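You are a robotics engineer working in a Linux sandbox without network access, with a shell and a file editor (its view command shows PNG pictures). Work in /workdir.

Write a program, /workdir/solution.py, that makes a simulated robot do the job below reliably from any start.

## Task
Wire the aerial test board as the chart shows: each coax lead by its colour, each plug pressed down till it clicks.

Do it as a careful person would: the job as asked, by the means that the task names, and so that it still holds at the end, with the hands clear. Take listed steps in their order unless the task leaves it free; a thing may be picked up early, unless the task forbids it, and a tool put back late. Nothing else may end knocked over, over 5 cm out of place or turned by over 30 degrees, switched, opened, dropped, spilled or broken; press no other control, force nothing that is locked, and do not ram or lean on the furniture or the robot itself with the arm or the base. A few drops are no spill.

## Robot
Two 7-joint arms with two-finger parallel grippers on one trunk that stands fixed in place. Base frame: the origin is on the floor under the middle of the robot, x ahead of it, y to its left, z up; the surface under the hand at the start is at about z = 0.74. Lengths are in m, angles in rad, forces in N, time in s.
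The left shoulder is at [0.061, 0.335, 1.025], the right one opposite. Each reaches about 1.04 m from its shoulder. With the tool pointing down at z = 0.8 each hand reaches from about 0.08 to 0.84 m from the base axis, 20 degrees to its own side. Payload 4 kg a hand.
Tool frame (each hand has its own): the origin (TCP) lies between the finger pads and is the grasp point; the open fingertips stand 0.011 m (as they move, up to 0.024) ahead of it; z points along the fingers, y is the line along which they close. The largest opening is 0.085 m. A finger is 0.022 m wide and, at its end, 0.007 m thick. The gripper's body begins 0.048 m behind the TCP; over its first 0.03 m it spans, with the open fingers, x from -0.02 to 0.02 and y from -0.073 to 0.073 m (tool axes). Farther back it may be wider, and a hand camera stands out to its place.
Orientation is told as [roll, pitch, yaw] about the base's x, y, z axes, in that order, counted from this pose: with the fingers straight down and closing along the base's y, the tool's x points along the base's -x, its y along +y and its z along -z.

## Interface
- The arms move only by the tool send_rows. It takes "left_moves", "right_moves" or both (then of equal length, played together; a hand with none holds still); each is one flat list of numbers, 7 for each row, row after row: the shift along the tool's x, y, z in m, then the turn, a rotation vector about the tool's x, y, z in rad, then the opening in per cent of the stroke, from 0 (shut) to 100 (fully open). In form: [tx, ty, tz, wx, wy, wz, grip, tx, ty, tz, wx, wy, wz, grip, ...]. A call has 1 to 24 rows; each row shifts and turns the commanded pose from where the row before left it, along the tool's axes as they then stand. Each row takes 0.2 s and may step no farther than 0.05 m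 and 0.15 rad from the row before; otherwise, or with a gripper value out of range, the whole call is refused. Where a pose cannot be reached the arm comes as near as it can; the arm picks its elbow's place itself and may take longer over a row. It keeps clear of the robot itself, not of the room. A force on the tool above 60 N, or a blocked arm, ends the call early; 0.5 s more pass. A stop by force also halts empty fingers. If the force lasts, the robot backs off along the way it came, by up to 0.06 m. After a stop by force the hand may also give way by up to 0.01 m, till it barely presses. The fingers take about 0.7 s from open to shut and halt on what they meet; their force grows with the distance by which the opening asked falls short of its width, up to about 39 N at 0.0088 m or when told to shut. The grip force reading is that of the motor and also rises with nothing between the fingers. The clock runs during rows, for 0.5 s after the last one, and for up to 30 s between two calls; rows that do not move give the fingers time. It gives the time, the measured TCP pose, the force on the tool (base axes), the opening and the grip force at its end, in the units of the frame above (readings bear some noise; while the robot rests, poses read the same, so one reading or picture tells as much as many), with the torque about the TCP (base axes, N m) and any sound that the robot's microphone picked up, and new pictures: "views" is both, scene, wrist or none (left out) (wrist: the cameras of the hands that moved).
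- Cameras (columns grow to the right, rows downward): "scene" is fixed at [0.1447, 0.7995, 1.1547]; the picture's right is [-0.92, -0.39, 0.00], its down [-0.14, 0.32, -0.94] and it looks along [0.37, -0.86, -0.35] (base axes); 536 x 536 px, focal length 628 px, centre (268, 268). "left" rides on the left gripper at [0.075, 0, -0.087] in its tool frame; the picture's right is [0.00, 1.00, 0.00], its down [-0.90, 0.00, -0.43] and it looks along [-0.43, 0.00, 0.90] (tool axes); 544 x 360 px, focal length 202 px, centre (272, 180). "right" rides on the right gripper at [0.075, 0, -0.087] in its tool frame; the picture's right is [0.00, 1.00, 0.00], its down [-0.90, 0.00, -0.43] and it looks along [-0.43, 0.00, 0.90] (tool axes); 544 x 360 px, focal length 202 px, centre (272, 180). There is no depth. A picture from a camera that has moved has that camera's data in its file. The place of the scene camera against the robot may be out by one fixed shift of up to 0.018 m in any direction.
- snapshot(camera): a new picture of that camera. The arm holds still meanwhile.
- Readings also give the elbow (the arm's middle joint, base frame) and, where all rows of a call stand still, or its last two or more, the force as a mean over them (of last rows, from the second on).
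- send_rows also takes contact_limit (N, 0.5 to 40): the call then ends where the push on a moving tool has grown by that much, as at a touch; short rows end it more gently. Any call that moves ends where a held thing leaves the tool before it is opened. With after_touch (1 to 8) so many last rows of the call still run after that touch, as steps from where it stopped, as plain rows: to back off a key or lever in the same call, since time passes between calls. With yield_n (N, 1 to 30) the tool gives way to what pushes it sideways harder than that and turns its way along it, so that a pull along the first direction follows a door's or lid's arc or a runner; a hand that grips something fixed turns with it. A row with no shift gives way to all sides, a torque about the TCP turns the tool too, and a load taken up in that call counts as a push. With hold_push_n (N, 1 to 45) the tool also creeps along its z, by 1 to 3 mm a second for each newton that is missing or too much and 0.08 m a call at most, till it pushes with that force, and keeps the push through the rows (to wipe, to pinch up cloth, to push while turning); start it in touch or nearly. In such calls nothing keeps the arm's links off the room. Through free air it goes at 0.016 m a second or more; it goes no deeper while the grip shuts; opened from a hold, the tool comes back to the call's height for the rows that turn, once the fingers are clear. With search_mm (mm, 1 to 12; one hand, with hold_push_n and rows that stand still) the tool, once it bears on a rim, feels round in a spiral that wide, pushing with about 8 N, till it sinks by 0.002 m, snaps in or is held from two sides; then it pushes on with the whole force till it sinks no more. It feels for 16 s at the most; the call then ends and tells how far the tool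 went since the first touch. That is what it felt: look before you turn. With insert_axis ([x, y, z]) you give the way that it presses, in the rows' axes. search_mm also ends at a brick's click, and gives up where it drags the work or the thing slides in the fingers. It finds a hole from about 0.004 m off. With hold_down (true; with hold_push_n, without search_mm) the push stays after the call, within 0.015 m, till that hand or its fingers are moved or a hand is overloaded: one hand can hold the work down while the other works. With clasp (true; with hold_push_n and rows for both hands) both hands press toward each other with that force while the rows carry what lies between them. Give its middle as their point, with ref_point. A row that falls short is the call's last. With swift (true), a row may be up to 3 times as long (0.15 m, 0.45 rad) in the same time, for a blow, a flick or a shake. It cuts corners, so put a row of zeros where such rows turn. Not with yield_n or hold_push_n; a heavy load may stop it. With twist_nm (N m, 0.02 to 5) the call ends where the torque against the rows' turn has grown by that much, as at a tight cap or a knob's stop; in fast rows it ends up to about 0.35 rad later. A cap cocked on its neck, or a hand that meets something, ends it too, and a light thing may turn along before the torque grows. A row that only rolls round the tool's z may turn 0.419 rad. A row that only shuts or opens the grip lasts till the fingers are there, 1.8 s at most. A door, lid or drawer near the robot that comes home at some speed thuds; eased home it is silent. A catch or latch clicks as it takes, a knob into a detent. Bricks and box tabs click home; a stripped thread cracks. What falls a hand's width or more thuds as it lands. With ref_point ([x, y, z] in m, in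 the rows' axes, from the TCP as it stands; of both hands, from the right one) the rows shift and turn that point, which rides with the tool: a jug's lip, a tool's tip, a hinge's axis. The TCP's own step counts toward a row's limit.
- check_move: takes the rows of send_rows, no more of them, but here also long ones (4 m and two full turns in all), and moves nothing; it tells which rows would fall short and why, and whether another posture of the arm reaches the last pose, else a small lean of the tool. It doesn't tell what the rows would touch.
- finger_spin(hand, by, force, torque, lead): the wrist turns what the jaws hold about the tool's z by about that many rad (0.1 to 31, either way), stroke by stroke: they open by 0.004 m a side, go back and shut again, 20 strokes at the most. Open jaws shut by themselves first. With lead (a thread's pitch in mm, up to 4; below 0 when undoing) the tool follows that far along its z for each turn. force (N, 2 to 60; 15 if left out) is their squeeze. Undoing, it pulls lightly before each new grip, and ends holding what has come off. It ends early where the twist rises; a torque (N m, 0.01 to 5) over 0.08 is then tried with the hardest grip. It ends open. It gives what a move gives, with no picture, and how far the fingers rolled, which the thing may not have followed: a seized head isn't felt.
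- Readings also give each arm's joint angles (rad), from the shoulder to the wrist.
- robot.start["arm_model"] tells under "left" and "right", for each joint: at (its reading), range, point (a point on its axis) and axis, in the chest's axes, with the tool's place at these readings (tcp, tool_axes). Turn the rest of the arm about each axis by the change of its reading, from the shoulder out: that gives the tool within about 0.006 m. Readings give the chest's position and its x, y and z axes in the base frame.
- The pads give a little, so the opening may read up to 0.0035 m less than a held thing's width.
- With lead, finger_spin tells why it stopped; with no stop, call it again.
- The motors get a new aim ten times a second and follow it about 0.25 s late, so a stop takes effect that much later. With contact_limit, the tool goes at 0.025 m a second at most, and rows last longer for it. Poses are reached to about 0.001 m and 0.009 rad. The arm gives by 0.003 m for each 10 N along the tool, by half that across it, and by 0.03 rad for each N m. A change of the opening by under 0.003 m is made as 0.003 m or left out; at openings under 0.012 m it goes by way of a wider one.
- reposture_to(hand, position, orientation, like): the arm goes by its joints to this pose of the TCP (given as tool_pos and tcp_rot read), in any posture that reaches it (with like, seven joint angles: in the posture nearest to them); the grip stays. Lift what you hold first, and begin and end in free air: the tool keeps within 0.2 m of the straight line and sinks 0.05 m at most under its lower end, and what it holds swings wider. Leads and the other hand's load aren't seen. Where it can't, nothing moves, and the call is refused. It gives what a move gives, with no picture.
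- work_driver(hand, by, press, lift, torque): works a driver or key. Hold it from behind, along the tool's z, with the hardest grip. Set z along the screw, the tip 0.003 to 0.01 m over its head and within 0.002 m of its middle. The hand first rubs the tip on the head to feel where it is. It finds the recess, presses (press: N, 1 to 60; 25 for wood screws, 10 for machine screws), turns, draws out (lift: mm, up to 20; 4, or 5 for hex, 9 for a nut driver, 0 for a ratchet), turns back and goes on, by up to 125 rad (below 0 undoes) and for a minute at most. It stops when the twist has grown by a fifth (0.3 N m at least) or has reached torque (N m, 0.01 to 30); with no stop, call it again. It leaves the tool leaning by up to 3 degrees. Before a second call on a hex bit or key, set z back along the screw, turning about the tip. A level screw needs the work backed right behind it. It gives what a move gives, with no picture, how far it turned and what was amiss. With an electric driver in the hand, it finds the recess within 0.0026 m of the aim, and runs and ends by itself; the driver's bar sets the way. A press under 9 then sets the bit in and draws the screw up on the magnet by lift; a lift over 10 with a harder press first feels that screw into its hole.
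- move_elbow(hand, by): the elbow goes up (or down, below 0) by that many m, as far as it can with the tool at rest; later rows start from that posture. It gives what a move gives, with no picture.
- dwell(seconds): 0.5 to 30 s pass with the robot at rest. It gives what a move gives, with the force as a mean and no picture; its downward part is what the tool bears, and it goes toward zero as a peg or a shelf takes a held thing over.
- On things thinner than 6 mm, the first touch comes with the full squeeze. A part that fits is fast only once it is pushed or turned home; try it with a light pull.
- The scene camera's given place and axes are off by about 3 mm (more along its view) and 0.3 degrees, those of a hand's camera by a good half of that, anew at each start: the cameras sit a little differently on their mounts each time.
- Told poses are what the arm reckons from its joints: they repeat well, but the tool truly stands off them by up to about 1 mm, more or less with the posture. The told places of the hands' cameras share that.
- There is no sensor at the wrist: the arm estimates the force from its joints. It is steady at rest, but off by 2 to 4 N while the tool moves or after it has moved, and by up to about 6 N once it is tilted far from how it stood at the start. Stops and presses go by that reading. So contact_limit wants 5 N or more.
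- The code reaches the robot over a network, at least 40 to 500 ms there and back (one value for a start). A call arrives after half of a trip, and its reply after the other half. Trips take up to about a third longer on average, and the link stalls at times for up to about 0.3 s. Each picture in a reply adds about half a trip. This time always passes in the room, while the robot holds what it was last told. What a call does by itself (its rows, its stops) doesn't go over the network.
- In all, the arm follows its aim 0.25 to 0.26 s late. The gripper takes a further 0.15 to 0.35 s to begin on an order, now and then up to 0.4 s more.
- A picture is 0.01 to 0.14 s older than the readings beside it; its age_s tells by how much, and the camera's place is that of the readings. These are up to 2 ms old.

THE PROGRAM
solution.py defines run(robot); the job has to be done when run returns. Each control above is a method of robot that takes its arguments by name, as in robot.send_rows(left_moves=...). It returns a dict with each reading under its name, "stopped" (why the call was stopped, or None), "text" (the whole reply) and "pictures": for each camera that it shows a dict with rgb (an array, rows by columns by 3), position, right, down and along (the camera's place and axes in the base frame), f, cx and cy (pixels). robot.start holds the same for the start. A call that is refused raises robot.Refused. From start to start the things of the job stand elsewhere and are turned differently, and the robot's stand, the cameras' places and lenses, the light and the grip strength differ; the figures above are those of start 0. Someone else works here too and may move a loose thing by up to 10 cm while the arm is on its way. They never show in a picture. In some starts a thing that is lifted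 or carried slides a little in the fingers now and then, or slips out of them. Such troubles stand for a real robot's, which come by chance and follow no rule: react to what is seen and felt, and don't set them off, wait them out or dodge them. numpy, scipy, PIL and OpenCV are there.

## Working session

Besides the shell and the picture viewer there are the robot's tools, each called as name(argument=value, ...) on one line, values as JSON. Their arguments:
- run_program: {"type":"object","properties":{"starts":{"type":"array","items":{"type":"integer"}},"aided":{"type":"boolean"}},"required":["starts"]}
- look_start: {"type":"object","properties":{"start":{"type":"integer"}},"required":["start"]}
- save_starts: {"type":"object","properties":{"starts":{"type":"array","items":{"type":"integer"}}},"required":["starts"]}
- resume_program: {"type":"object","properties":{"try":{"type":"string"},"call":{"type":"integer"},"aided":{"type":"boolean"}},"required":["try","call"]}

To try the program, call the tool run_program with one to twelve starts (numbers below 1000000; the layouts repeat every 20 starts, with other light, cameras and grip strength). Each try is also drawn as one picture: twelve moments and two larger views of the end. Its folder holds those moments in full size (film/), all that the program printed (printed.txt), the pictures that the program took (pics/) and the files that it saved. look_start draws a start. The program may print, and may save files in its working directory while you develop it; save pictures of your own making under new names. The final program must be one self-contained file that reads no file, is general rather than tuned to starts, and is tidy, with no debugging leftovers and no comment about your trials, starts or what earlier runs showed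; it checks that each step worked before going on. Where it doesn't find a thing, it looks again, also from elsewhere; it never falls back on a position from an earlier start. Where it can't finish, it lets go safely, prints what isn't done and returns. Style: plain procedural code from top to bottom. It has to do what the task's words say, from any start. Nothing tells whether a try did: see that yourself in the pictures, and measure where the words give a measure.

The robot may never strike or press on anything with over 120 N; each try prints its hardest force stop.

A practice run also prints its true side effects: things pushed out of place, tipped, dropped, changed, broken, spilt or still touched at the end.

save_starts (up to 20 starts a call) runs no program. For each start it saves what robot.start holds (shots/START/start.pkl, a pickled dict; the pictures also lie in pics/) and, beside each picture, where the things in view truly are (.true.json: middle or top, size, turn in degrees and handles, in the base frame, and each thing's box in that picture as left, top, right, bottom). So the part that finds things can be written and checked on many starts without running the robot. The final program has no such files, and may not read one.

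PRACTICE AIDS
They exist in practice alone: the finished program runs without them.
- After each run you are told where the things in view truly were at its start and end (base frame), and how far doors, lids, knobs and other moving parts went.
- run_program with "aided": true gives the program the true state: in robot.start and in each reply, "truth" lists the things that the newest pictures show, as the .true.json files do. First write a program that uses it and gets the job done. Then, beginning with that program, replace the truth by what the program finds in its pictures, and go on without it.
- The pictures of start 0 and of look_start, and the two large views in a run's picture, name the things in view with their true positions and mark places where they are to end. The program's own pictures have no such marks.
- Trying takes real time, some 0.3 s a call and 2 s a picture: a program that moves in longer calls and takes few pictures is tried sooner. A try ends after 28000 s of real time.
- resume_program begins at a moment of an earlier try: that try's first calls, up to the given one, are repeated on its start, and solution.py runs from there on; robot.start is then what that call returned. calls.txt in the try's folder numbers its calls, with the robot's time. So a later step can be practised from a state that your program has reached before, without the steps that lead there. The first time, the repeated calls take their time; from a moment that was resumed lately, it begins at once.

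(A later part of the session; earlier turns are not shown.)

```bash
cd /workdir && cat src/c_arm.py
```

```text
# ---------------------------------------------------------------- the arms and the room around them

def other_hand(hand):
    return "left" if hand == "right" else "right"


def arm_model(start, hand):
    """An arm as three links that stand in line when all its joints read zero."""
    model = start["arm_model"][hand]
    points = np.vstack([model["point"], model["tcp"]]) + start["chest position"]
    axes = unit(np.vstack([model["axis"], model["tool_axes"]]))
    for joint in reversed(range(7)):
        undo = turned(axes[joint], -model["at"][joint])
        points[joint + 1:] = points[joint] + (points[joint + 1:] - points[joint]) @ undo.T
        axes[joint + 1:] = axes[joint + 1:] @ undo.T
    upper, fore, last = np.diff(points[1::2, 2])
    return SimpleNamespace(shoulder=np.r_[points[0, :2], points[1, 2]], upper=upper, fore=fore, last=last,
                           signs=np.rint(axes[:7, 1] + axes[:7, 2]), limits=np.array(model["range"]),
                           tool=Rotation.from_matrix(axes[7:].T).as_matrix())


def arm_places(arm, postures):
    """Elbows, wrists, tool positions and tool axes for an array of postures."""
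    angles = postures * arm.signs
    upper = Rotation.from_euler("ZYZ", angles[:, :3]).as_matrix()
    fore = upper @ turned(LEFT, angles[:, 3])
    axes = fore @ Rotation.from_euler("ZYZ", angles[:, 4:]).as_matrix() @ arm.tool
    elbows = arm.shoulder + arm.upper * upper[..., 2]
    wrists = elbows + arm.fore * fore[..., 2]
    return elbows, wrists, wrists + arm.last * axes[..., 2], axes


def ball_joint_angles(turns):
    """Both sets of angles about z, y and z that make up each of the rotation matrices."""
    angles = np.stack([np.arctan2(turns[:, 1, 2], turns[:, 0, 2]), np.arccos(np.clip(turns[:, 2, 2], -1, 1)),
                       np.arctan2(turns[:, 2, 1], -turns[:, 2, 0])], 1)
    return angles, angles * [1, -1, 1] + [np.pi, 0, np.pi]


def arm_postures(arm, pose):
    """Postures that give a pose, whatever the joint limits, with the elbow at steps round its circle."""
    span = pose[0] - arm.last * pose[1][:, 2] - arm.shoulder
    cos = (span @ span - arm.upper ** 2 - arm.fore ** 2) / (2 * arm.upper * arm.fore)
    bend = np.arccos(np.clip(cos, -1, 1))
    lead = np.arctan2(arm.fore * np.sin(bend), arm.upper + arm.fore * np.cos(bend))
    along = unit(span)
    outward = turned(along, np.linspace(-1.9, 1.9, 39)) @ unit(UP - along * along[2])
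    x, z = np.sin(lead) * along - np.cos(lead) * outward, np.cos(lead) * along + np.sin(lead) * outward
    upper = np.stack([x, np.cross(z, x), z], -1)
    wrist = (upper @ turned(LEFT, bend)).transpose(0, 2, 1) @ pose[1] @ arm.tool.T
    return wrap(arm.signs * np.vstack([np.c_[first, np.full(len(first), bend), last]
                                       for first in ball_joint_angles(upper) for last in ball_joint_angles(wrist)]))


def finger_balls(gap):
    """The pads at an opening, as balls in the tool frame."""
    return np.array([(end * x, side * (gap / 2 + radius), z, radius) for end in (1, -1) for side in (1, -1)
                     for x, z, radius in ((0.0075, 0.0203, 0.0035), (0.006, 0.011, 0.005), (0.004, -0.002, 0.0075))])


def carried(balls, positions, axes):
    """Balls of the tool frame in the base frame, for one pose or an array of them."""
    centres = positions[..., None, :] + balls[:, :3] @ np.swapaxes(axes, -1, -2)
    return np.concatenate([centres, np.broadcast_to(balls[:, 3:], centres[..., :1].shape)], -1)


def hand_balls(stances, gap=None):
    """The hand at each of the stances, with its pads if their gap is given."""
    balls = HAND_BALLS if gap is None else np.vstack([HAND_BALLS, finger_balls(gap)])
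    return np.array([carried(balls, *pose_of(stance)) for stance in stances])


def link_balls(arm, postures):
    """The upper arm and the forearm, for an array of postures."""
    elbows, wrists = arm_places(arm, postures)[:2]
    centres = np.concatenate([np.linspace(elbows, arm.shoulder, 5, axis=1)[:, :2],
                              np.linspace(elbows, wrists, 5, axis=1)[:, 1:4]], 1)
    return np.concatenate([centres, np.full(centres[..., :1].shape, 0.06)], -1)


def arm_balls(arm, postures):
    """The whole arm with its open hand, for an array of postures."""
    hand = np.vstack([HAND_BALLS, finger_balls(STROKE), [(0, side * 0.055, -0.03, 0.02) for side in (1, -1)]])
    return np.concatenate([link_balls(arm, postures), carried(hand, *arm_places(arm, postures)[2:])], 1)


def ball_gaps(balls, others):
    """For each ball, the distance to the nearest of the others."""
    gaps = (cdist(balls[..., :3].reshape(-1, 3), others[:, :3]) - others[:, 3]).min(1, initial=1.0)
    return gaps.reshape(balls.shape[:-1]) - balls[..., 3]


def clearance(job, hand, balls):
    """For each set of balls, the least distance from anything solid; the other arm is at its rest."""
    u, v, z = np.moveaxis(from_base(job.board, balls[..., :3]), -1, 0)
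    gaps = [z, BACK_WALL - u, v - RIGHT_WALL, np.maximum(LEFT_EDGE - v, z - 0.3)]
    for u0, u1, v0, v1, top in BOXES.values():
        gaps.append(np.sqrt((u - u.clip(u0, u1)) ** 2 + (v - v.clip(v0, v1)) ** 2 + (z - top).clip(0) ** 2))
    x, y, _ = np.moveaxis(from_base(job.chart, balls[..., :3]), -1, 0)
    gaps.append(np.max([z * np.sin(CHART_LEAN) - x * np.cos(CHART_LEAN), np.abs(y) - CHART_HALF_WIDTH,
                        z - CHART_LENGTH * np.cos(CHART_LEAN)], 0))
    standing = [(*(socket_top(job, name) + height * UP), PLUG_RADIUS)
                for name in job.seated for height in (0.006, 0.02, 0.034)]
    others = np.vstack([TRUNK_BALLS, job.idle[other_hand(hand)]] + standing)
    return np.minimum(np.min(gaps, 0) - balls[..., 3], ball_gaps(balls, others)).min(-1)


def arch(first, last, height, spread):
    """Balls along the arch that a cord stands in between two points, wider where its place is less sure."""
    angle = np.linspace(0, np.pi, 15)[:, None]
    centres = first + (last - first) * (1 - np.cos(angle)) / 2 + height * np.sin(angle) * UP
    return np.c_[centres, 0.003 + spread * np.sin(angle)]


def wired_ends(job):
    """For each lead with both plugs in, the two points at which the cord leaves them."""
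    return [[socket_top(job, name) + 0.04 * UP for name in ends]
            for ends in job.wiring.values() if job.seated.issuperset(ends)]


def cord_clearance(job, balls, loose=False):
    """For each set of balls, the least distance from the cords of wired leads and, if asked, of half-wired ones."""
    arches = [np.zeros((0, 4))] + [arch(*ends, 0.105, 0.017) for ends in wired_ends(job)]
    for colour, ends in job.wiring.items():
        if loose and len(job.seated.intersection(ends)) == 1 and job.hints[colour]:
            anchor = socket_top(job, *job.seated.intersection(ends))
            arches.append(arch(anchor + 0.04 * UP, job.hints[colour][0] + 0.03 * UP, 0.11, 0.03))
    return ball_gaps(balls, np.vstack(arches)).min(-1)


def crossing_cost(job, track):
    """What it costs to take a plug along a track that passes through the arch of a wired lead."""
    chords = np.vstack([np.zeros((0, 3))] + [np.linspace(*ends, 15) for ends in wired_ends(job)])
    return 6 * ramp(distance_to(track, chords), 0.035, 0.01)


def free_postures(job, hand, stance):
    """The postures for a stance that keep off the joint limits and the room, and what each costs."""
    arm = job.arms[hand]
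    postures = arm_postures(arm, pose_of(stance))
    slack = np.minimum(postures - arm.limits[:, 0], arm.limits[:, 1] - postures).min(1)
    postures, slack = postures[slack > 0.1], slack[slack > 0.1]
    if len(postures) == 0:
        return postures, slack
    gaps = clearance(job, hand, link_balls(arm, postures))
    straight = ramp(np.abs(postures[:, [1, 5]]), 0.35, 0).sum(1)
    costs = ramp(slack, 0.45, 0.1) ** 2 + ramp(gaps, 0.12, 0.03) ** 2 + straight ** 2
    return postures[gaps > 0.03], costs[gaps > 0.03]


def route_postures(job, hand, stances, unbroken):
    """The cheapest run of postures through the stances, with no leap in it; or None.

    If unbroken, the arm is at the first stance already; else it has yet to travel there."""
    layers, parents = [joints(job, hand)[None]], []
    totals = np.zeros(1)
    for stance in stances:
        postures, costs = free_postures(job, hand, stance)
        if len(postures) == 0:
            return None
        leaps = cdist(postures, layers[-1], "chebyshev")
        if parents or unbroken:
            sums = totals + cdist(postures, layers[-1], "sqeuclidean") * 4 + np.where(leaps > 0.6, np.inf, 0)
        else:
            sums = totals + 2 * leaps ** 2
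        totals = sums.min(1) + 0.3 * costs
        if np.isinf(totals.min()):
            return None
        layers.append(postures)
        parents.append(sums.argmin(1))
    index, run = totals.argmin(), []
    for postures, parent in zip(layers[::-1], parents[::-1]):
        run.append(postures[index])
        index = parent[index]
    return np.array(run[::-1])


# ---------------------------------------------------------------- moving

def joints(job, hand):
    return np.array(job.reply[hand + "_joint angles"])


def measured_pose(job, hand):
    return np.array(job.reply[hand + "_tool_pos"]), tool_axes(*job.reply[hand + "_tcp_rot"])


def listen(job, reply):
    """Count the clicks of plugs that go home and the pops of plugs that come out."""
    sounds = " ".join(line for line in reply["text"].splitlines() if line.startswith("heard"))
    job.clicks += sounds.count("snap")
    job.pops += sounds.count("pop")


def take_note(job, hand, reply, aim):
    """Keep a call's reply and the pose that the hand is now commanded to.  Returns whether it got to its aim."""
    job.reply = reply
    listen(job, reply)
    arrived = aim is not None and not reply["stopped"] and np.linalg.norm(measured_pose(job, hand)[0] - aim[0]) < 0.012
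    job.aims[hand] = aim if arrived else measured_pose(job, hand)
    return arrived


def send(job, hand, rows, gap, aim, **options):
    """Send rows of shifts and turns, with the fingers asked to a gap.  Returns whether the hand got to its aim."""
    moves = [float(value) for row in rows for value in (*row, np.clip(100 * gap / STROKE, 0, 100))]
    try:
        reply = job.robot.send_rows(**{hand + "_moves": moves}, **options)
    except job.robot.Refused as refusal:
        raise RuntimeError(f"a move of the {hand} hand was refused: {refusal}") from refusal
    return take_note(job, hand, reply, aim)


def move(job, hand, stance, gap, still=0, step=0.025, **options):
    """Go a short, straight way, then stand for some rows.  Returns whether the hand got there."""
    (position, axes), aim = job.aims[hand], pose_of(stance)
    shift, spin = aim[0] - position, turn_between(axes, aim[1])
    count = 1 + int(max(np.linalg.norm(shift) / step, np.linalg.norm(spin) / 0.12))
    rows = []
    for _ in range(count):
        rows.append(np.r_[axes.T @ shift, spin] / count)
        axes = axes @ Rotation.from_rotvec(spin / count).as_matrix()
    rows += [np.zeros(6)] * still
    for first in range(0, len(rows), 24):
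        arrived = send(job, hand, rows[first:first + 24], gap, aim, **options)
        if job.reply["stopped"]:
            break
    return arrived


def set_fingers(job, hand, gap, rows=3):
    """Ask the fingers to a gap and give them some rows of time.  Returns the gap that they reach."""
    send(job, hand, np.zeros((rows, 6)), gap, job.aims[hand])
    return job.reply[hand + "_finger_gap"]


def swing(job, hand, pose, posture):
    """Go to a pose by the joints.  Returns whether the robot found a way there."""
    try:
        reply = job.robot.reposture_to(hand=hand, position=pose[0].tolist(),
                                       orientation=tool_angles(pose[1]).tolist(), like=posture.tolist())
    except job.robot.Refused:
        return False
    take_note(job, hand, reply, pose)
    if reply["stopped"]:
        raise RuntimeError(f"the {hand} arm was stopped: {reply['stopped']}")
    return True


def joint_line(start, end, step):
    return np.linspace(start, end, 2 + int(np.abs(end - start).max() / step))


def way_flaws(job, hand, way):
    """How much nearer than it should an empty hand comes to solid things, and to cords, on a way by the joints."""
    arm = job.arms[hand]
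    line = np.vstack([joint_line(first, last, 0.05) for first, last in zip(way, way[1:])])
    balls, (elbows, _, positions, _) = arm_balls(arm, line), arm_places(arm, line)
    own = np.linalg.norm(np.linspace(arm.shoulder, elbows, 5) - positions, axis=2).min(0) - 0.15
    own = np.minimum(own, CEILING - positions[:, 2])
    from_ends = cdist(positions, positions[[0, -1]])
    return [max(0, (np.minimum(0.035, (gaps[[0, -1]] - 0.005 + 0.1 * from_ends).min(1)) - gaps).max())
            for gaps in (np.minimum(clearance(job, hand, balls), own), cord_clearance(job, balls, True))]


def free_way(job, hand, posture, attempt):
    """Postures that lead an empty hand to the given one, round what is in the way.  Each attempt takes another way."""
    arm, start, dice = job.arms[hand], joints(job, hand), np.random.default_rng(attempt)
    ways = [np.array([start, posture])] * (attempt < 2)
    for spread in np.linspace(0.1 + 0.1 * attempt, 0.9, 500):
        way = np.linspace(start, posture, dice.integers(3, 5))
        way[1:-1] += dice.normal(0, spread, 7) + dice.normal(0, spread / 2, way[1:-1].shape)
        way[1:-1] = way[1:-1].clip(arm.limits[:, 0] + 0.15, arm.limits[:, 1] - 0.15)
        ways.append(way)
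    best, least = None, np.inf
    for way in sorted(ways, key=lambda way: np.abs(np.diff(way, axis=0)).max(1).sum() + 0.3 * len(way)):
        solid, cords = way_flaws(job, hand, way)
        if solid < 0.01 and 3 * solid + cords < least:
            best, least = way, 3 * solid + cords
        if least == 0:
            break
    return best


def travel(job, hand, stance, posture):
    """Take an empty hand to a stance.  If the robot refuses a swing, try shorter ones and other ways."""
    for attempt in range(5):
        way = free_way(job, hand, posture, attempt)
        if way is not None:
            step = 0.5 if attempt else 1.1
            stops = np.vstack([joint_line(first, last, step)[1:] for first, last in zip(way, way[1:])])
            poses = list(zip(*arm_places(job.arms[hand], stops)[2:]))[:-1] + [pose_of(stance)]
            if all(swing(job, hand, pose, stop) for pose, stop in zip(poses, stops)):
                return
    raise RuntimeError(f"the {hand} arm has no free way")


def go_to(job, hand, stance):
    """Take an empty hand to a stance, in a good posture near the present one."""
    postures, costs = free_postures(job, hand, stance)
    if len(postures) == 0:
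        raise RuntimeError(f"the {hand} arm does not reach")
    leaps = np.abs(postures - joints(job, hand))
    travel(job, hand, stance, postures[(leaps.max(1) + 0.2 * leaps.sum(1) + 1.5 * costs).argmin()])


def follow(job, hand, corners):
    """Carry the hand from the first corner, where it is, along the others, in as few swings as keep near them.

    Where there is no swing, the hand goes on in rows."""
    arm, stances = job.arms[hand], route(corners)
    postures = route_postures(job, hand, stances, True)
    marks = np.array([(0, 0, 0.02, 0), (0.08, 0, -0.1, 0), (0, 0.07, -0.07, 0)])
    track = np.array([carried(marks, *pose_of(stance)).ravel() for stance in route(corners, 0.006)])

    def keeps_near(posture):
        places = arm_places(arm, joint_line(joints(job, hand), posture, 0.05))[2:]
        strays = cdist(carried(marks, *places).reshape(len(places[0]), -1), track).min(1)
        return strays.max() < 0.035 and np.abs(posture - joints(job, hand)).max() < 1.2

    while len(stances) > 1:
        far = 1
        while far < len(stances) - 1 and postures is not None and keeps_near(postures[far + 1]):
            far += 1
        if postures is not None and swing(job, hand, pose_of(stances[far]), postures[far]):
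            stances, postures = stances[far:], postures[far:]
        elif far > 1 and swing(job, hand, pose_of(stances[1]), postures[1]):
            stances, postures = stances[1:], postures[1:]
        elif move(job, hand, stances[1], 0):
            stances = stances[1:]
            postures = route_postures(job, hand, stances, True)
        else:
            raise RuntimeError(f"the {hand} arm cannot follow the way")


def rest(job, hand):
    """Bring a hand up to its own side, out of the other's way."""
    if np.linalg.norm(measured_pose(job, hand)[0] - REST[hand][:3]) > 0.01:
        go_to(job, hand, REST[hand])
    job.idle[hand] = arm_balls(job.arms[hand], joints(job, hand)[None])[0]


def snapshot(job, hand):
    reply = job.robot.snapshot(camera=hand)
    listen(job, reply)
    return remounted(develop(reply["pictures"][hand], job.casts[hand]), job.mounts[hand])


def look(job, hand, eye, pitch=0.0, yaw=0.0):
    """A view from this place of the camera, or from above it where the hand has no room there."""
    rest(job, other_hand(hand))
    for rise in (0, 0.03, 0.06, 0.1, 0.15):
        stance = np.r_[eye + rise * UP - tool_axes(0, pitch, yaw) @ CAMERA, pitch, yaw]
        balls = hand_balls([stance], STROKE)[0]
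        if clearance(job, hand, balls) > 0.03 and cord_clearance(job, balls, True) > 0.03:
            break
    else:
        raise RuntimeError(f"the {hand} hand has no room to look")
    go_to(job, hand, stance)
    return snapshot(job, hand)
```

```bash
cd /workdir && sed -n 1,420p src/d_job.py
```

```text
# ---------------------------------------------------------------- finding the board, the chart and the plugs

def side_of(point):
    """The hand on whose side a point lies."""
    return "left" if point[1] > 0 else "right"


def measure_board(job, views):
    """Measure the roughly known board, and the cameras' mounts, on its sockets.  Returns whether they fit.

    The (hand, view) pairs taken on the way are added to the views."""
    for hand in HANDS:
        for turn in (0, 1, -1, 0.5, -0.5):
            yaw = job.board[2] + 0.85 * turn
            views.append((hand, look(job, hand, to_base(job.board, (0.05, 0, 0.26)) - 0.03 * heading(yaw), 0, yaw)))
            if (hand, turn) == ("left", 0):
                job.board = match_board([views[-1][1]])[0]
            if turn not in (0, 1):
                job.board, mounts, counts = fit_board(job.board, views)
                if counts[hand] >= 18:
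                    break
        if counts[hand] < 8:
            return False
    job.mounts = mounts
    return True


def find_board(job):
    """Find the board in the first pictures, or else from other places.  Returns the views taken."""
    views = [(hand, develop(job.robot.start["pictures"][hand], job.casts[hand])) for hand in HANDS]
    for eye in (None, (0.3, 0.05, 1.2), (0.35, -0.15, 1.15), (0.35, 0.25, 1.15)):
        if eye:
            views = [(side_of(eye), look(job, side_of(eye), np.array(eye)))]
        board, score = match_board([view for _, view in views])
        if score > 0.55:
            job.board, job.chart = board, np.r_[to_base(board, (0.2, 0, 0))[:2], board[2]]
            if measure_board(job, views):
                return [remounted(view, job.mounts[hand]) for hand, view in views]
    raise RuntimeError("the board was not found")


def read_chart(job):
    """Find where the chart stands and which sockets each lead joins."""
    middle = to_base(job.board, (0.25, 0, 0))
    eyes = (0.02, 0, 0.29), (0, -0.08, 0.33), (0, 0.08, 0.33), (0.05, 0, 0.26), (-0.06, 0, 0.3)
    for hand, eye in product(("right", "left"), eyes):
        view = look(job, hand, to_base(job.board, eye), -0.88, job.board[2])
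        chart, score = match_chart([view], (*middle[:2], job.board[2]), (0.12, 0.25, 0.4))
        wiring = read_wiring(view, chart) if score > 0.5 else None
        if wiring:
            job.chart = chart
            job.wiring = wiring
            return
    raise RuntimeError("the chart could not be read")


def plug_spots(job, views, colour):
    """Places on the table where the views show something as thick as a plug in this colour, the plainest first."""
    points = np.vstack([table_clutter(job, view, colour)[::3] for view in views])
    points, spots = points[(points[:, 2] > 0.011) & (points[:, 2] < 0.022), :2], []
    while len(points) > 4 and len(spots) < 2:
        near = cdist(points[::1 + len(points) // 200], points) < 0.06
        near = near[near.sum(1).argmax()]
        spots.append(np.r_[points[near].mean(0), TABLE])
        points = points[~near]
    return spots


def survey(job, colour, tries, chance):
    """Look for a lead's loose plugs, first where they are thought to be, then all over the bench.

    Returns the plugs and, for each colour, the clutter that lies on the table around them."""
    spots, visited = job.hints[colour] + [to_base(job.board, (u, v, 0)) for u, v in BENCH_SPOTS], []
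    while spots and len(visited) < tries:
        spot = spots.pop(0)
        if any(np.linalg.norm(spot - other) < 0.04 for other in visited):
            continue
        visited.append(spot)
        u, v = (value + 0.01 * (chance() - chance()) for value in from_base(job.board, spot)[:2])
        middle = to_base(job.board, (max(u - 0.035, -0.13), np.clip(v, RIGHT_WALL + 0.19, LEFT_EDGE - 0.1), 0.26))
        try:
            views = [look(job, side_of(middle), middle + aside * LEFT) for aside in (0.07, -0.07)]
        except RuntimeError:
            continue
        plugs = find_plugs(job, views, colour)
        found = [np.r_[plug.middle[:2], TABLE] for plug in plugs]
        near = [plug for plug, place in zip(plugs, found) if np.linalg.norm(place - spot) < 0.1]
        if near:
            job.hints[colour] = found + job.hints[colour]
            return near, {other: table_clutter(job, views[1], other) for other in HUES}
        spots = found + plug_spots(job, views, colour)[:1] + spots
    return [], {}


# ---------------------------------------------------------------- planning

def without(job, name):
    """The job as it stands with this socket empty."""
    return SimpleNamespace(**{**vars(job), "seated": job.seated - {name}})


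def holding(lean, tip, dip, yaw):
    """The stance that puts a held plug's tip at a point, dipped by an angle and pointing against the yaw."""
    axis = plug_axis(yaw + np.pi, dip)
    corner = tip - GRIP_BACK * axis + GRIP_DEPTH * plug_axis(yaw + np.pi, dip + np.pi / 2)
    return np.r_[corner - tool_axes(0, lean - dip, yaw) @ FINGER_CORNER, lean - dip, yaw]


def grasp_yaws(plug):
    """The yaws at which the fingers can close on a plug."""
    yaws = [bearing(-plug.axis)]
    if -plug.axis[2] > np.sin(STEEP):
        yaws += [yaw for yaw in YAWS if abs(plug.axis @ heading(yaw + np.pi / 2)) < 0.3]
    return yaws


def grasp_stance(plug, lean, yaw, away=0.0):
    """The stance that grips a plug, or the one so far back on the way to it."""
    dip = np.arctan2(-plug.axis[2], -plug.axis @ heading(yaw))
    tip = plug.middle + PLUG_MIDDLE * plug_axis(yaw + np.pi, dip) + away * plug_axis(yaw + np.pi, (dip - np.pi) / 2)
    return holding(lean, tip, dip, yaw)


def over_socket(job, name, lean, yaw, height):
    """The stance that holds a plug upright with its tip so high over a socket."""
    return holding(lean, socket_top(job, name) + height * UP, np.pi / 2, yaw)


def stance_cost(job, hand, stance, gap):
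    """How tight a stance is for the hand and the arm; infinite where it cannot be taken."""
    body, fingers = carried(HAND_BALLS, *pose_of(stance)), carried(finger_balls(gap), *pose_of(stance))
    room = clearance(job, hand, body)
    if room < 0.003 or clearance(job, hand, fingers) < 0.0003:
        return np.inf
    costs = free_postures(job, hand, stance)[1]
    pressed = max(0, -cord_clearance(job, np.vstack([body, fingers])))
    return 2 * ramp(room, 0.025, 0.003) + 200 * pressed + costs.min(initial=np.inf) + ramp(len(costs), 16, 0)


def finger_room(plug, yaw, colour, clutter):
    """How far the table is free of leads beside the place where a plug is gripped."""
    room, grip = 1.0, plug.middle - (GRIP_BACK - PLUG_MIDDLE) * plug.axis
    for other, points in clutter.items():
        along, beside, _ = np.abs((points - grip) @ turned(UP, yaw)).T
        room = beside[(along < 0.011) & (beside > (0.013 if other == colour else 0.008))].min(initial=room)
    return room if grip[2] < TABLE + 0.03 else 1.0


def drawn_back(stance, distance):
    """A stance shifted back along the fingers."""
    return shifted(stance, -distance * pose_of(stance)[1][:, 2])


def seat_costs(job, hand, lean, name):
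    """What it costs to come to a socket with each of the yaws."""
    seats = [over_socket(job, name, lean, yaw, -PIN_LENGTH - 0.002) for yaw in YAWS]
    return np.array([stance_cost(job, hand, seat, 0.03) + stance_cost(job, hand, drawn_back(seat, 0.06), 0.03) / 2
                     for seat in seats])


def cord_costs(bearings):
    """What it costs, by yaw and bearing, that the cord has to leave the socket past the hand."""
    return 3 * ramp(-np.cos(np.subtract.outer(YAWS, bearings)), 0, 1)


def round_anchor(anchor, start, end, sense, radius):
    """A way from one point to another round a socket, within a radius of it, and the angle that it sweeps."""
    first = bearing(start - anchor)
    sweep = sense * ((sense * (bearing(end - anchor) - first)) % (2 * np.pi))
    shares = np.linspace(0, 1, 3 + int(abs(sweep) / 0.8))[:-1]
    radii = np.interp(shares, (0, 1), [np.linalg.norm((point - anchor)[:2]) for point in (start, end)]).clip(0, radius)
    return np.array([anchor + reach * heading(first + share * sweep) for share, reach in zip(shares, radii)]), sweep


def other_clutter(clutter, colour):
    """The points of all the other leads."""
    return np.vstack([np.zeros((0, 3))] + [points for other, points in clutter.items() if other != colour])


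def landing_place_cost(job, colour, foot, target, way, others):
    """How poor the table is, this way from a first socket's foot, as a place for the plug that goes to the target."""
    place = foot + np.outer(np.linspace(RESTS[1][0], LANDING_RADIUS, 12), heading(way))
    u, v, _ = from_base(job.board, place).T
    edge = min((u - FRONT_EDGE).min(), (LEFT_EDGE - v).min())
    plate = np.maximum(BOXES["plate"][0] - u, np.abs(v) - BOXES["plate"][3]).min()
    room = clearance(job, "left", np.c_[place + 0.05 * UP, np.zeros(len(place))][3:])
    if edge < 0.025 or plate < -0.01 or room < 0.049:
        return np.inf
    tracks = [np.linspace(foot, place[0], 12)[3:]]
    tracks += [round_anchor(foot, place[0], target, sense, 1)[0] for sense in (1, -1)]
    out, *back = [crossing_cost(job, np.linspace(track[:-1], track[1:], 8).reshape(-1, 3)) for track in tracks]
    tried = sum(ramp(np.linalg.norm(place[-1] - landing), 0.15, 0.03) for landing in job.landed[colour])
    return (2 * ramp(edge, 0.08, 0.025) + 4 * ramp(plate, 0.05, -0.01) + ramp(distance_to(place, others), 0.04, 0)
            + out / 3 + min(back) + 3 * tried)


def resting_plugs(foot, way, side):
    """How a second plug may come to rest this way from a socket, with the cord bent to a side of the hand."""
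    return [SimpleNamespace(middle=np.r_[(foot + radius * heading(way - 0.15 * side))[:2], resting_height(0.35)],
                            axis=plug_axis(way + twist * side, 0.35)) for radius, twist in RESTS]


def fetch_cost(job, plug, seats, others):
    """What it costs at the least to fetch a plug to a socket, given the seat's costs for each hand and lean."""
    yaw = grasp_yaws(plug)[0]
    ways = [stance_cost(job, hand, grasp_stance(plug, lean, yaw), 0.03) + (seat + 0.5 * np.abs(wrap(YAWS - yaw))).min()
            + 5 * (hand != side_of(plug.middle)) for (hand, lean), seat in seats.items()]
    crowding = ramp(distance_to(plug.middle, others[others[:, 2] > 0.01]), 0.045, 0.015)
    return min(20, min(ways) + 4 * crowding + 2 * ramp(abs(yaw), 1.7, 2.6))


def landing_costs(job, colour, first, second, clutter):
    """What it costs to set the second plug down and to fetch it, by the side of the cord's bend and the bearing."""
    foot, target = np.r_[socket_top(job, first)[:2], TABLE], socket_top(job, second)
    others, later = other_clutter(clutter, colour), SimpleNamespace(**{**vars(job), "seated": job.seated | {first}})
    seats = {(hand, lean): seat_costs(later, hand, lean, second) + cord_costs(bearing(foot - target))
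             for hand, lean in product(HANDS, LEANS)}
    costs = np.array([[landing_place_cost(job, colour, foot, target, way, others) for way in BEARINGS]] * 2)
    for row, column in np.argwhere(np.isfinite(costs)):
        plugs = resting_plugs(foot, BEARINGS[column], (-1, 1)[row])
        costs[row, column] += np.mean([fetch_cost(later, plug, seats, others) for plug in plugs])
    return costs


def carry_corners(job, plan):
    """The way of a held plug from just over where it lay to just over its goal.

    A first plug goes up till the second hangs, and sets that down.  A second plug goes round the first."""
    lifted, goal = shifted(grasp_stance(plan.plug, plan.lean, plan.side), 0.04 * UP), plan.goal
    if plan.landing is not None:
        raised = np.r_[plan.plug.middle[:2], TABLE + HANG_HEIGHT + 0.07, plan.tilt, plan.side]
        hang = HANG_AHEAD * heading(goal[4]) + HANG_ASIDE * heading(goal[4] + plan.bend) - HANG_HEIGHT * UP
        hanging = np.r_[plan.landing - hang, plan.tilt, goal[4]]
        low = np.r_[plan.landing + 0.11 * heading(bearing(goal[:3] - plan.landing)) + 0.15 * UP, plan.tilt, goal[4]]
        return [lifted, raised, shifted(hanging, 0.07 * UP), shifted(hanging, -0.03 * UP), low,
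                shifted(goal, 0.05 * UP)]
    before, radius = shifted(drawn_back(goal, 0.05), 0.025 * UP), 0.12 if plan.tilt else 0.09
    points = round_anchor(socket_top(job, plan.anchor), plan.start, before[:3], plan.sense, radius)[0]
    yaws = np.linspace(plan.side, goal[4], len(points) + 1)
    around = [np.r_[point[:2], TABLE + 0.16, plan.tilt, yaw] for point, yaw in zip(points, yaws)]
    return [lifted, *around, before, shifted(goal, 0.03 * UP)]


def socket_goals(job, colour, clutter, chance):
    """The ways to end a carry on a socket's rim: each a hand, its lean and its stance, with a cost.

    For a first plug there is also a cost for each of the bearings at which the second may be set down."""
    goals = []
    for socket, other in (job.wiring[colour], job.wiring[colour][::-1]):
        if socket in job.seated:
            continue
        if other in job.seated:
            cords, landings = cord_costs(bearing(socket_top(job, other) - socket_top(job, socket))), [None] * len(YAWS)
        else:
            places = landing_costs(job, colour, socket, other, clutter) + [chance() for _ in BEARINGS]
            cords, landings = 0, cord_costs(BEARINGS)[:, None] + places
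        for hand, lean in product(HANDS, LEANS):
            goals += [dict(cost=cost, hand=hand, lean=lean, goal=over_socket(job, socket, lean, yaw, 0), socket=socket,
                           anchor=other, landing=None, landings=row)
                      for yaw, cost, row in zip(YAWS, seat_costs(job, hand, lean, socket) + cords, landings)]
    return [goal for goal in goals if np.isfinite(goal["cost"])]


def table_goals(job, colour, clutter, chance):
    """The ways to end a carry on the table, at places where a plug is easy to take."""
    waiting = [spot for other in HUES if other != colour and unwired(job, other) for spot in job.hints[other][:1]]
    others = np.vstack([other_clutter(clutter, colour)] + waiting)
    side = np.sign(sum(SOCKETS[name][1] for name in job.wiring[colour]) + 0.1)
    goals = []
    for u, v in product((-0.09, -0.04, 0.01), (0.29, 0.37, 0.45, -0.29, -0.37, -0.45)):
        tip = to_base(job.board, (u, v, PLUG_RADIUS))
        cost = stance_cost(job, side_of(tip), holding(LEANS[0], tip, 0, 0), 0.03) + (v * side < 0) + chance()
        cost += 2 * ramp(distance_to(tip + np.outer((0.03, 0.12), AHEAD), others), 0.08, 0.02)
        goals += [dict(cost=cost + abs(lean - SLIGHT_LEANS[1]), hand=hand, lean=lean, goal=holding(lean, tip, 0, 0),
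                       socket=None, anchor=None, landing=np.r_[(tip + 0.17 * AHEAD)[:2], TABLE], landings=None)
                  for hand, lean in product(HANDS, np.r_[LEANS, SLIGHT_LEANS])]
    return [goal for goal in goals if np.isfinite(goal["cost"])]


def cord_bend(job, colour, plug, plugs, yaw, clutter):
    """The way, counted from the hand's yaw, in which the hairpin bend of the cord will lead from the upright plug."""
    if plug.socket:
        return job.bends.get(colour, yaw + np.pi / 2) - yaw
    points = np.array([other.middle for other in plugs]) if len(plugs) > 1 else clutter[colour]
    along, beside, _ = ((points - plug.middle) @ turned(UP, yaw)).T
    near = (np.abs(beside) > 0.012) & (np.hypot(along - 0.04, beside) < 0.14)
    return np.copysign(np.pi / 2, np.sign(beside[near]).sum())


def grasp_options(job, colour, plugs, clutter, hand, lean):
    """The ways for a hand to take one of the plugs: each a plug, the hand's yaw and its opening, with a cost."""
    options = []
    for plug in plugs:
        for yaw in grasp_yaws(plug):
            room = finger_room(plug, yaw, colour, clutter)
            gap = np.clip(2 * (room - 0.009), 0.023, 0.032)
            at, over = (stance_cost(job, hand, grasp_stance(plug, lean, yaw, away), gap) for away in (0, HOVER))
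            cost = (at + over / 2 + 4 * ramp(room, 0.024, 0.014) + 4 * ramp(room, 0.014, 0.01) + 5 * (1 - plug.score)
                    + 2 * abs(plug.axis[2]) + 5 * abs(plug.axis @ heading(yaw + np.pi / 2)))
            if np.isfinite(cost):
                bend = cord_bend(job, colour, plug, plugs, yaw, clutter)
                options.append(dict(cost=cost, plug=plug, start=plug.middle, side=yaw, gap=gap, bend=bend))
    return options


def first_plan(job, plan):
    """Finish the plan for a first plug.  The second only stays where it is set down if the cord bends that way."""
    plan.goal = np.r_[plan.goal[:4], plan.side + wrap(plan.goal[4] - plan.side)]
    if plan.landings is not None:
        side = np.copysign(1, np.sin(plan.bend))
        against = np.abs(wrap(BEARINGS - plan.goal[4] - plan.bend + 0.45 * side))
        costs = plan.landings[int(side > 0)] + 10 * ramp(against, 0.15, 1.6)
        foot = np.r_[socket_top(job, plan.socket)[:2], TABLE]
        plan.landing = foot + LANDING_RADIUS * heading(BEARINGS[costs.argmin()])
        plan.cost += costs.min()


def second_plan(job, plan):
    """Finish the plan for a second plug.  The hand turns so that the cord never has to pass behind it."""
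    anchor, target = socket_top(job, plan.anchor), socket_top(job, plan.socket)
    before = drawn_back(plan.goal, 0.05)[:3]
    sweep = round_anchor(anchor, plan.start, before, plan.sense, 1)[1]
    sweep += wrap(bearing(target - anchor) - bearing(before - anchor))
    swivel = wrap(bearing(anchor - target) - plan.goal[4]) - wrap(bearing(anchor - plan.start) - plan.side)
    plan.goal = np.r_[plan.goal[:4], plan.side + sweep - swivel]
    stances = route(carry_corners(job, plan)[:-1])
    pressed = -cord_clearance(job, hand_balls(stances[::2]))
    plan.cost += 0.15 * abs(sweep + swivel) + crossing_cost(job, stances) + 60 * pressed.clip(0).mean()


def all_plans(job, colour, plugs, goals, clutter, chance):
    """Every pair of a grasp and a goal, the cheapest first."""
    ways = {(goal["hand"], goal["lean"]) for goal in goals}
    grasps = {way: grasp_options(job, colour, plugs, clutter, *way) for way in ways}
    plans = []
    for goal in goals:
        anchored = goal["anchor"] in job.seated
        for grasp, sense in product(grasps[goal["hand"], goal["lean"]], (1, -1) if anchored else (0,)):
            plan = SimpleNamespace(**{**grasp, **goal, "cost": grasp["cost"] + goal["cost"]}, sense=sense, tilt=0)
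            if anchored:
                second_plan(job, plan)
            else:
                first_plan(job, plan)
            plan.cost += 0.5 * abs(plan.goal[4] - plan.side) + chance()
            plans.append(plan)
    return sorted((plan for plan in plans if np.isfinite(plan.cost)), key=lambda plan: plan.cost)


def high_over(plan):
    """The stance from which the hand comes down on its plug, clear of the cords."""
    return shifted(grasp_stance(plan.plug, plan.lean, plan.side, HOVER), 0.08 * UP)


def plan_postures(job, plan):
    """The postures in which the arm carries a plan through in one sweep, or None."""
    corners = carry_corners(job, plan)
    if clearance(job, plan.hand, hand_balls(route(corners))).min() < 0.015:
        return None
    approach = [high_over(plan)] + [grasp_stance(plan.plug, plan.lean, plan.side, away) for away in (HOVER, 0)]
    return route_postures(job, plan.hand, route(approach + corners + [shifted(plan.goal, -0.01 * UP)], 0.04), False)


def choose_plan(job, colour, plugs, goals, clutter, chance):
    """The cheapest plan that an arm can carry through, with the hand upright on the way or else tilted; or None."""
    for plan, tilt in product(all_plans(job, colour, plugs, goals, clutter, chance)[:100], (0, -0.4)):
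        plan.tilt = tilt
        postures = plan_postures(job, plan)
        if postures is not None:
            plan.posture = postures[0]
            return plan
    return None


# ---------------------------------------------------------------- handling

def holds_plug(job, hand):
    return abs(job.reply[hand + "_finger_gap"] - 2 * PLUG_RADIUS) < 0.0015


def check_grip(job, hand):
    if not holds_plug(job, hand):
        raise RuntimeError("the plug slipped out of the fingers")


def aimed_stance(job, hand):
    return np.r_[job.aims[hand][0], tool_angles(job.aims[hand][1])[1:]]


def let_go(job, hand, gap):
    """Open a little, draw back along the fingers and upward, then open wide."""
    set_fingers(job, hand, gap, 5)
    back = drawn_back(aimed_stance(job, hand), 0.045)
    move(job, hand, back, gap, step=0.015)
    move(job, hand, shifted(drawn_back(back, 0.04), 0.06 * UP), gap)
    set_fingers(job, hand, STROKE)


def aim_at(plan, plug):
    """Suit a plan to its plug as that has now been seen."""
    plan.plug = plug
    if -plug.axis[2] < np.sin(STEEP):
        plan.side += wrap(grasp_yaws(plug)[0] - plan.side)


def sight_plug(job, colour, plan):
    """Measure the chosen plug again from close by, from both sides of it."""
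    hover, views = grasp_stance(plan.plug, plan.lean, plan.side, HOVER), []
    for aside in (0.04, -0.04):
        stance = shifted(hover, aside * heading(plan.side + np.pi / 2))
        if clearance(job, plan.hand, hand_balls([stance], STROKE)).min() < 0.008:
            stance = hover
        move(job, plan.hand, stance, STROKE)
        views.append(snapshot(job, plan.hand))
    axis = plan.plug.axis
    plug = fit_plug(views, [bench_mask(job, view, colour) for view in views], plan.plug.middle,
                    [(bearing(axis), -np.arcsin(axis[2]))])
    if not plug or plug.score < 0.6 or np.linalg.norm(plug.middle - plan.start) > 0.012 or plug.axis @ axis < 0.9:
        raise RuntimeError("the plug no longer lies where it was seen")
    aim_at(plan, plug)
```

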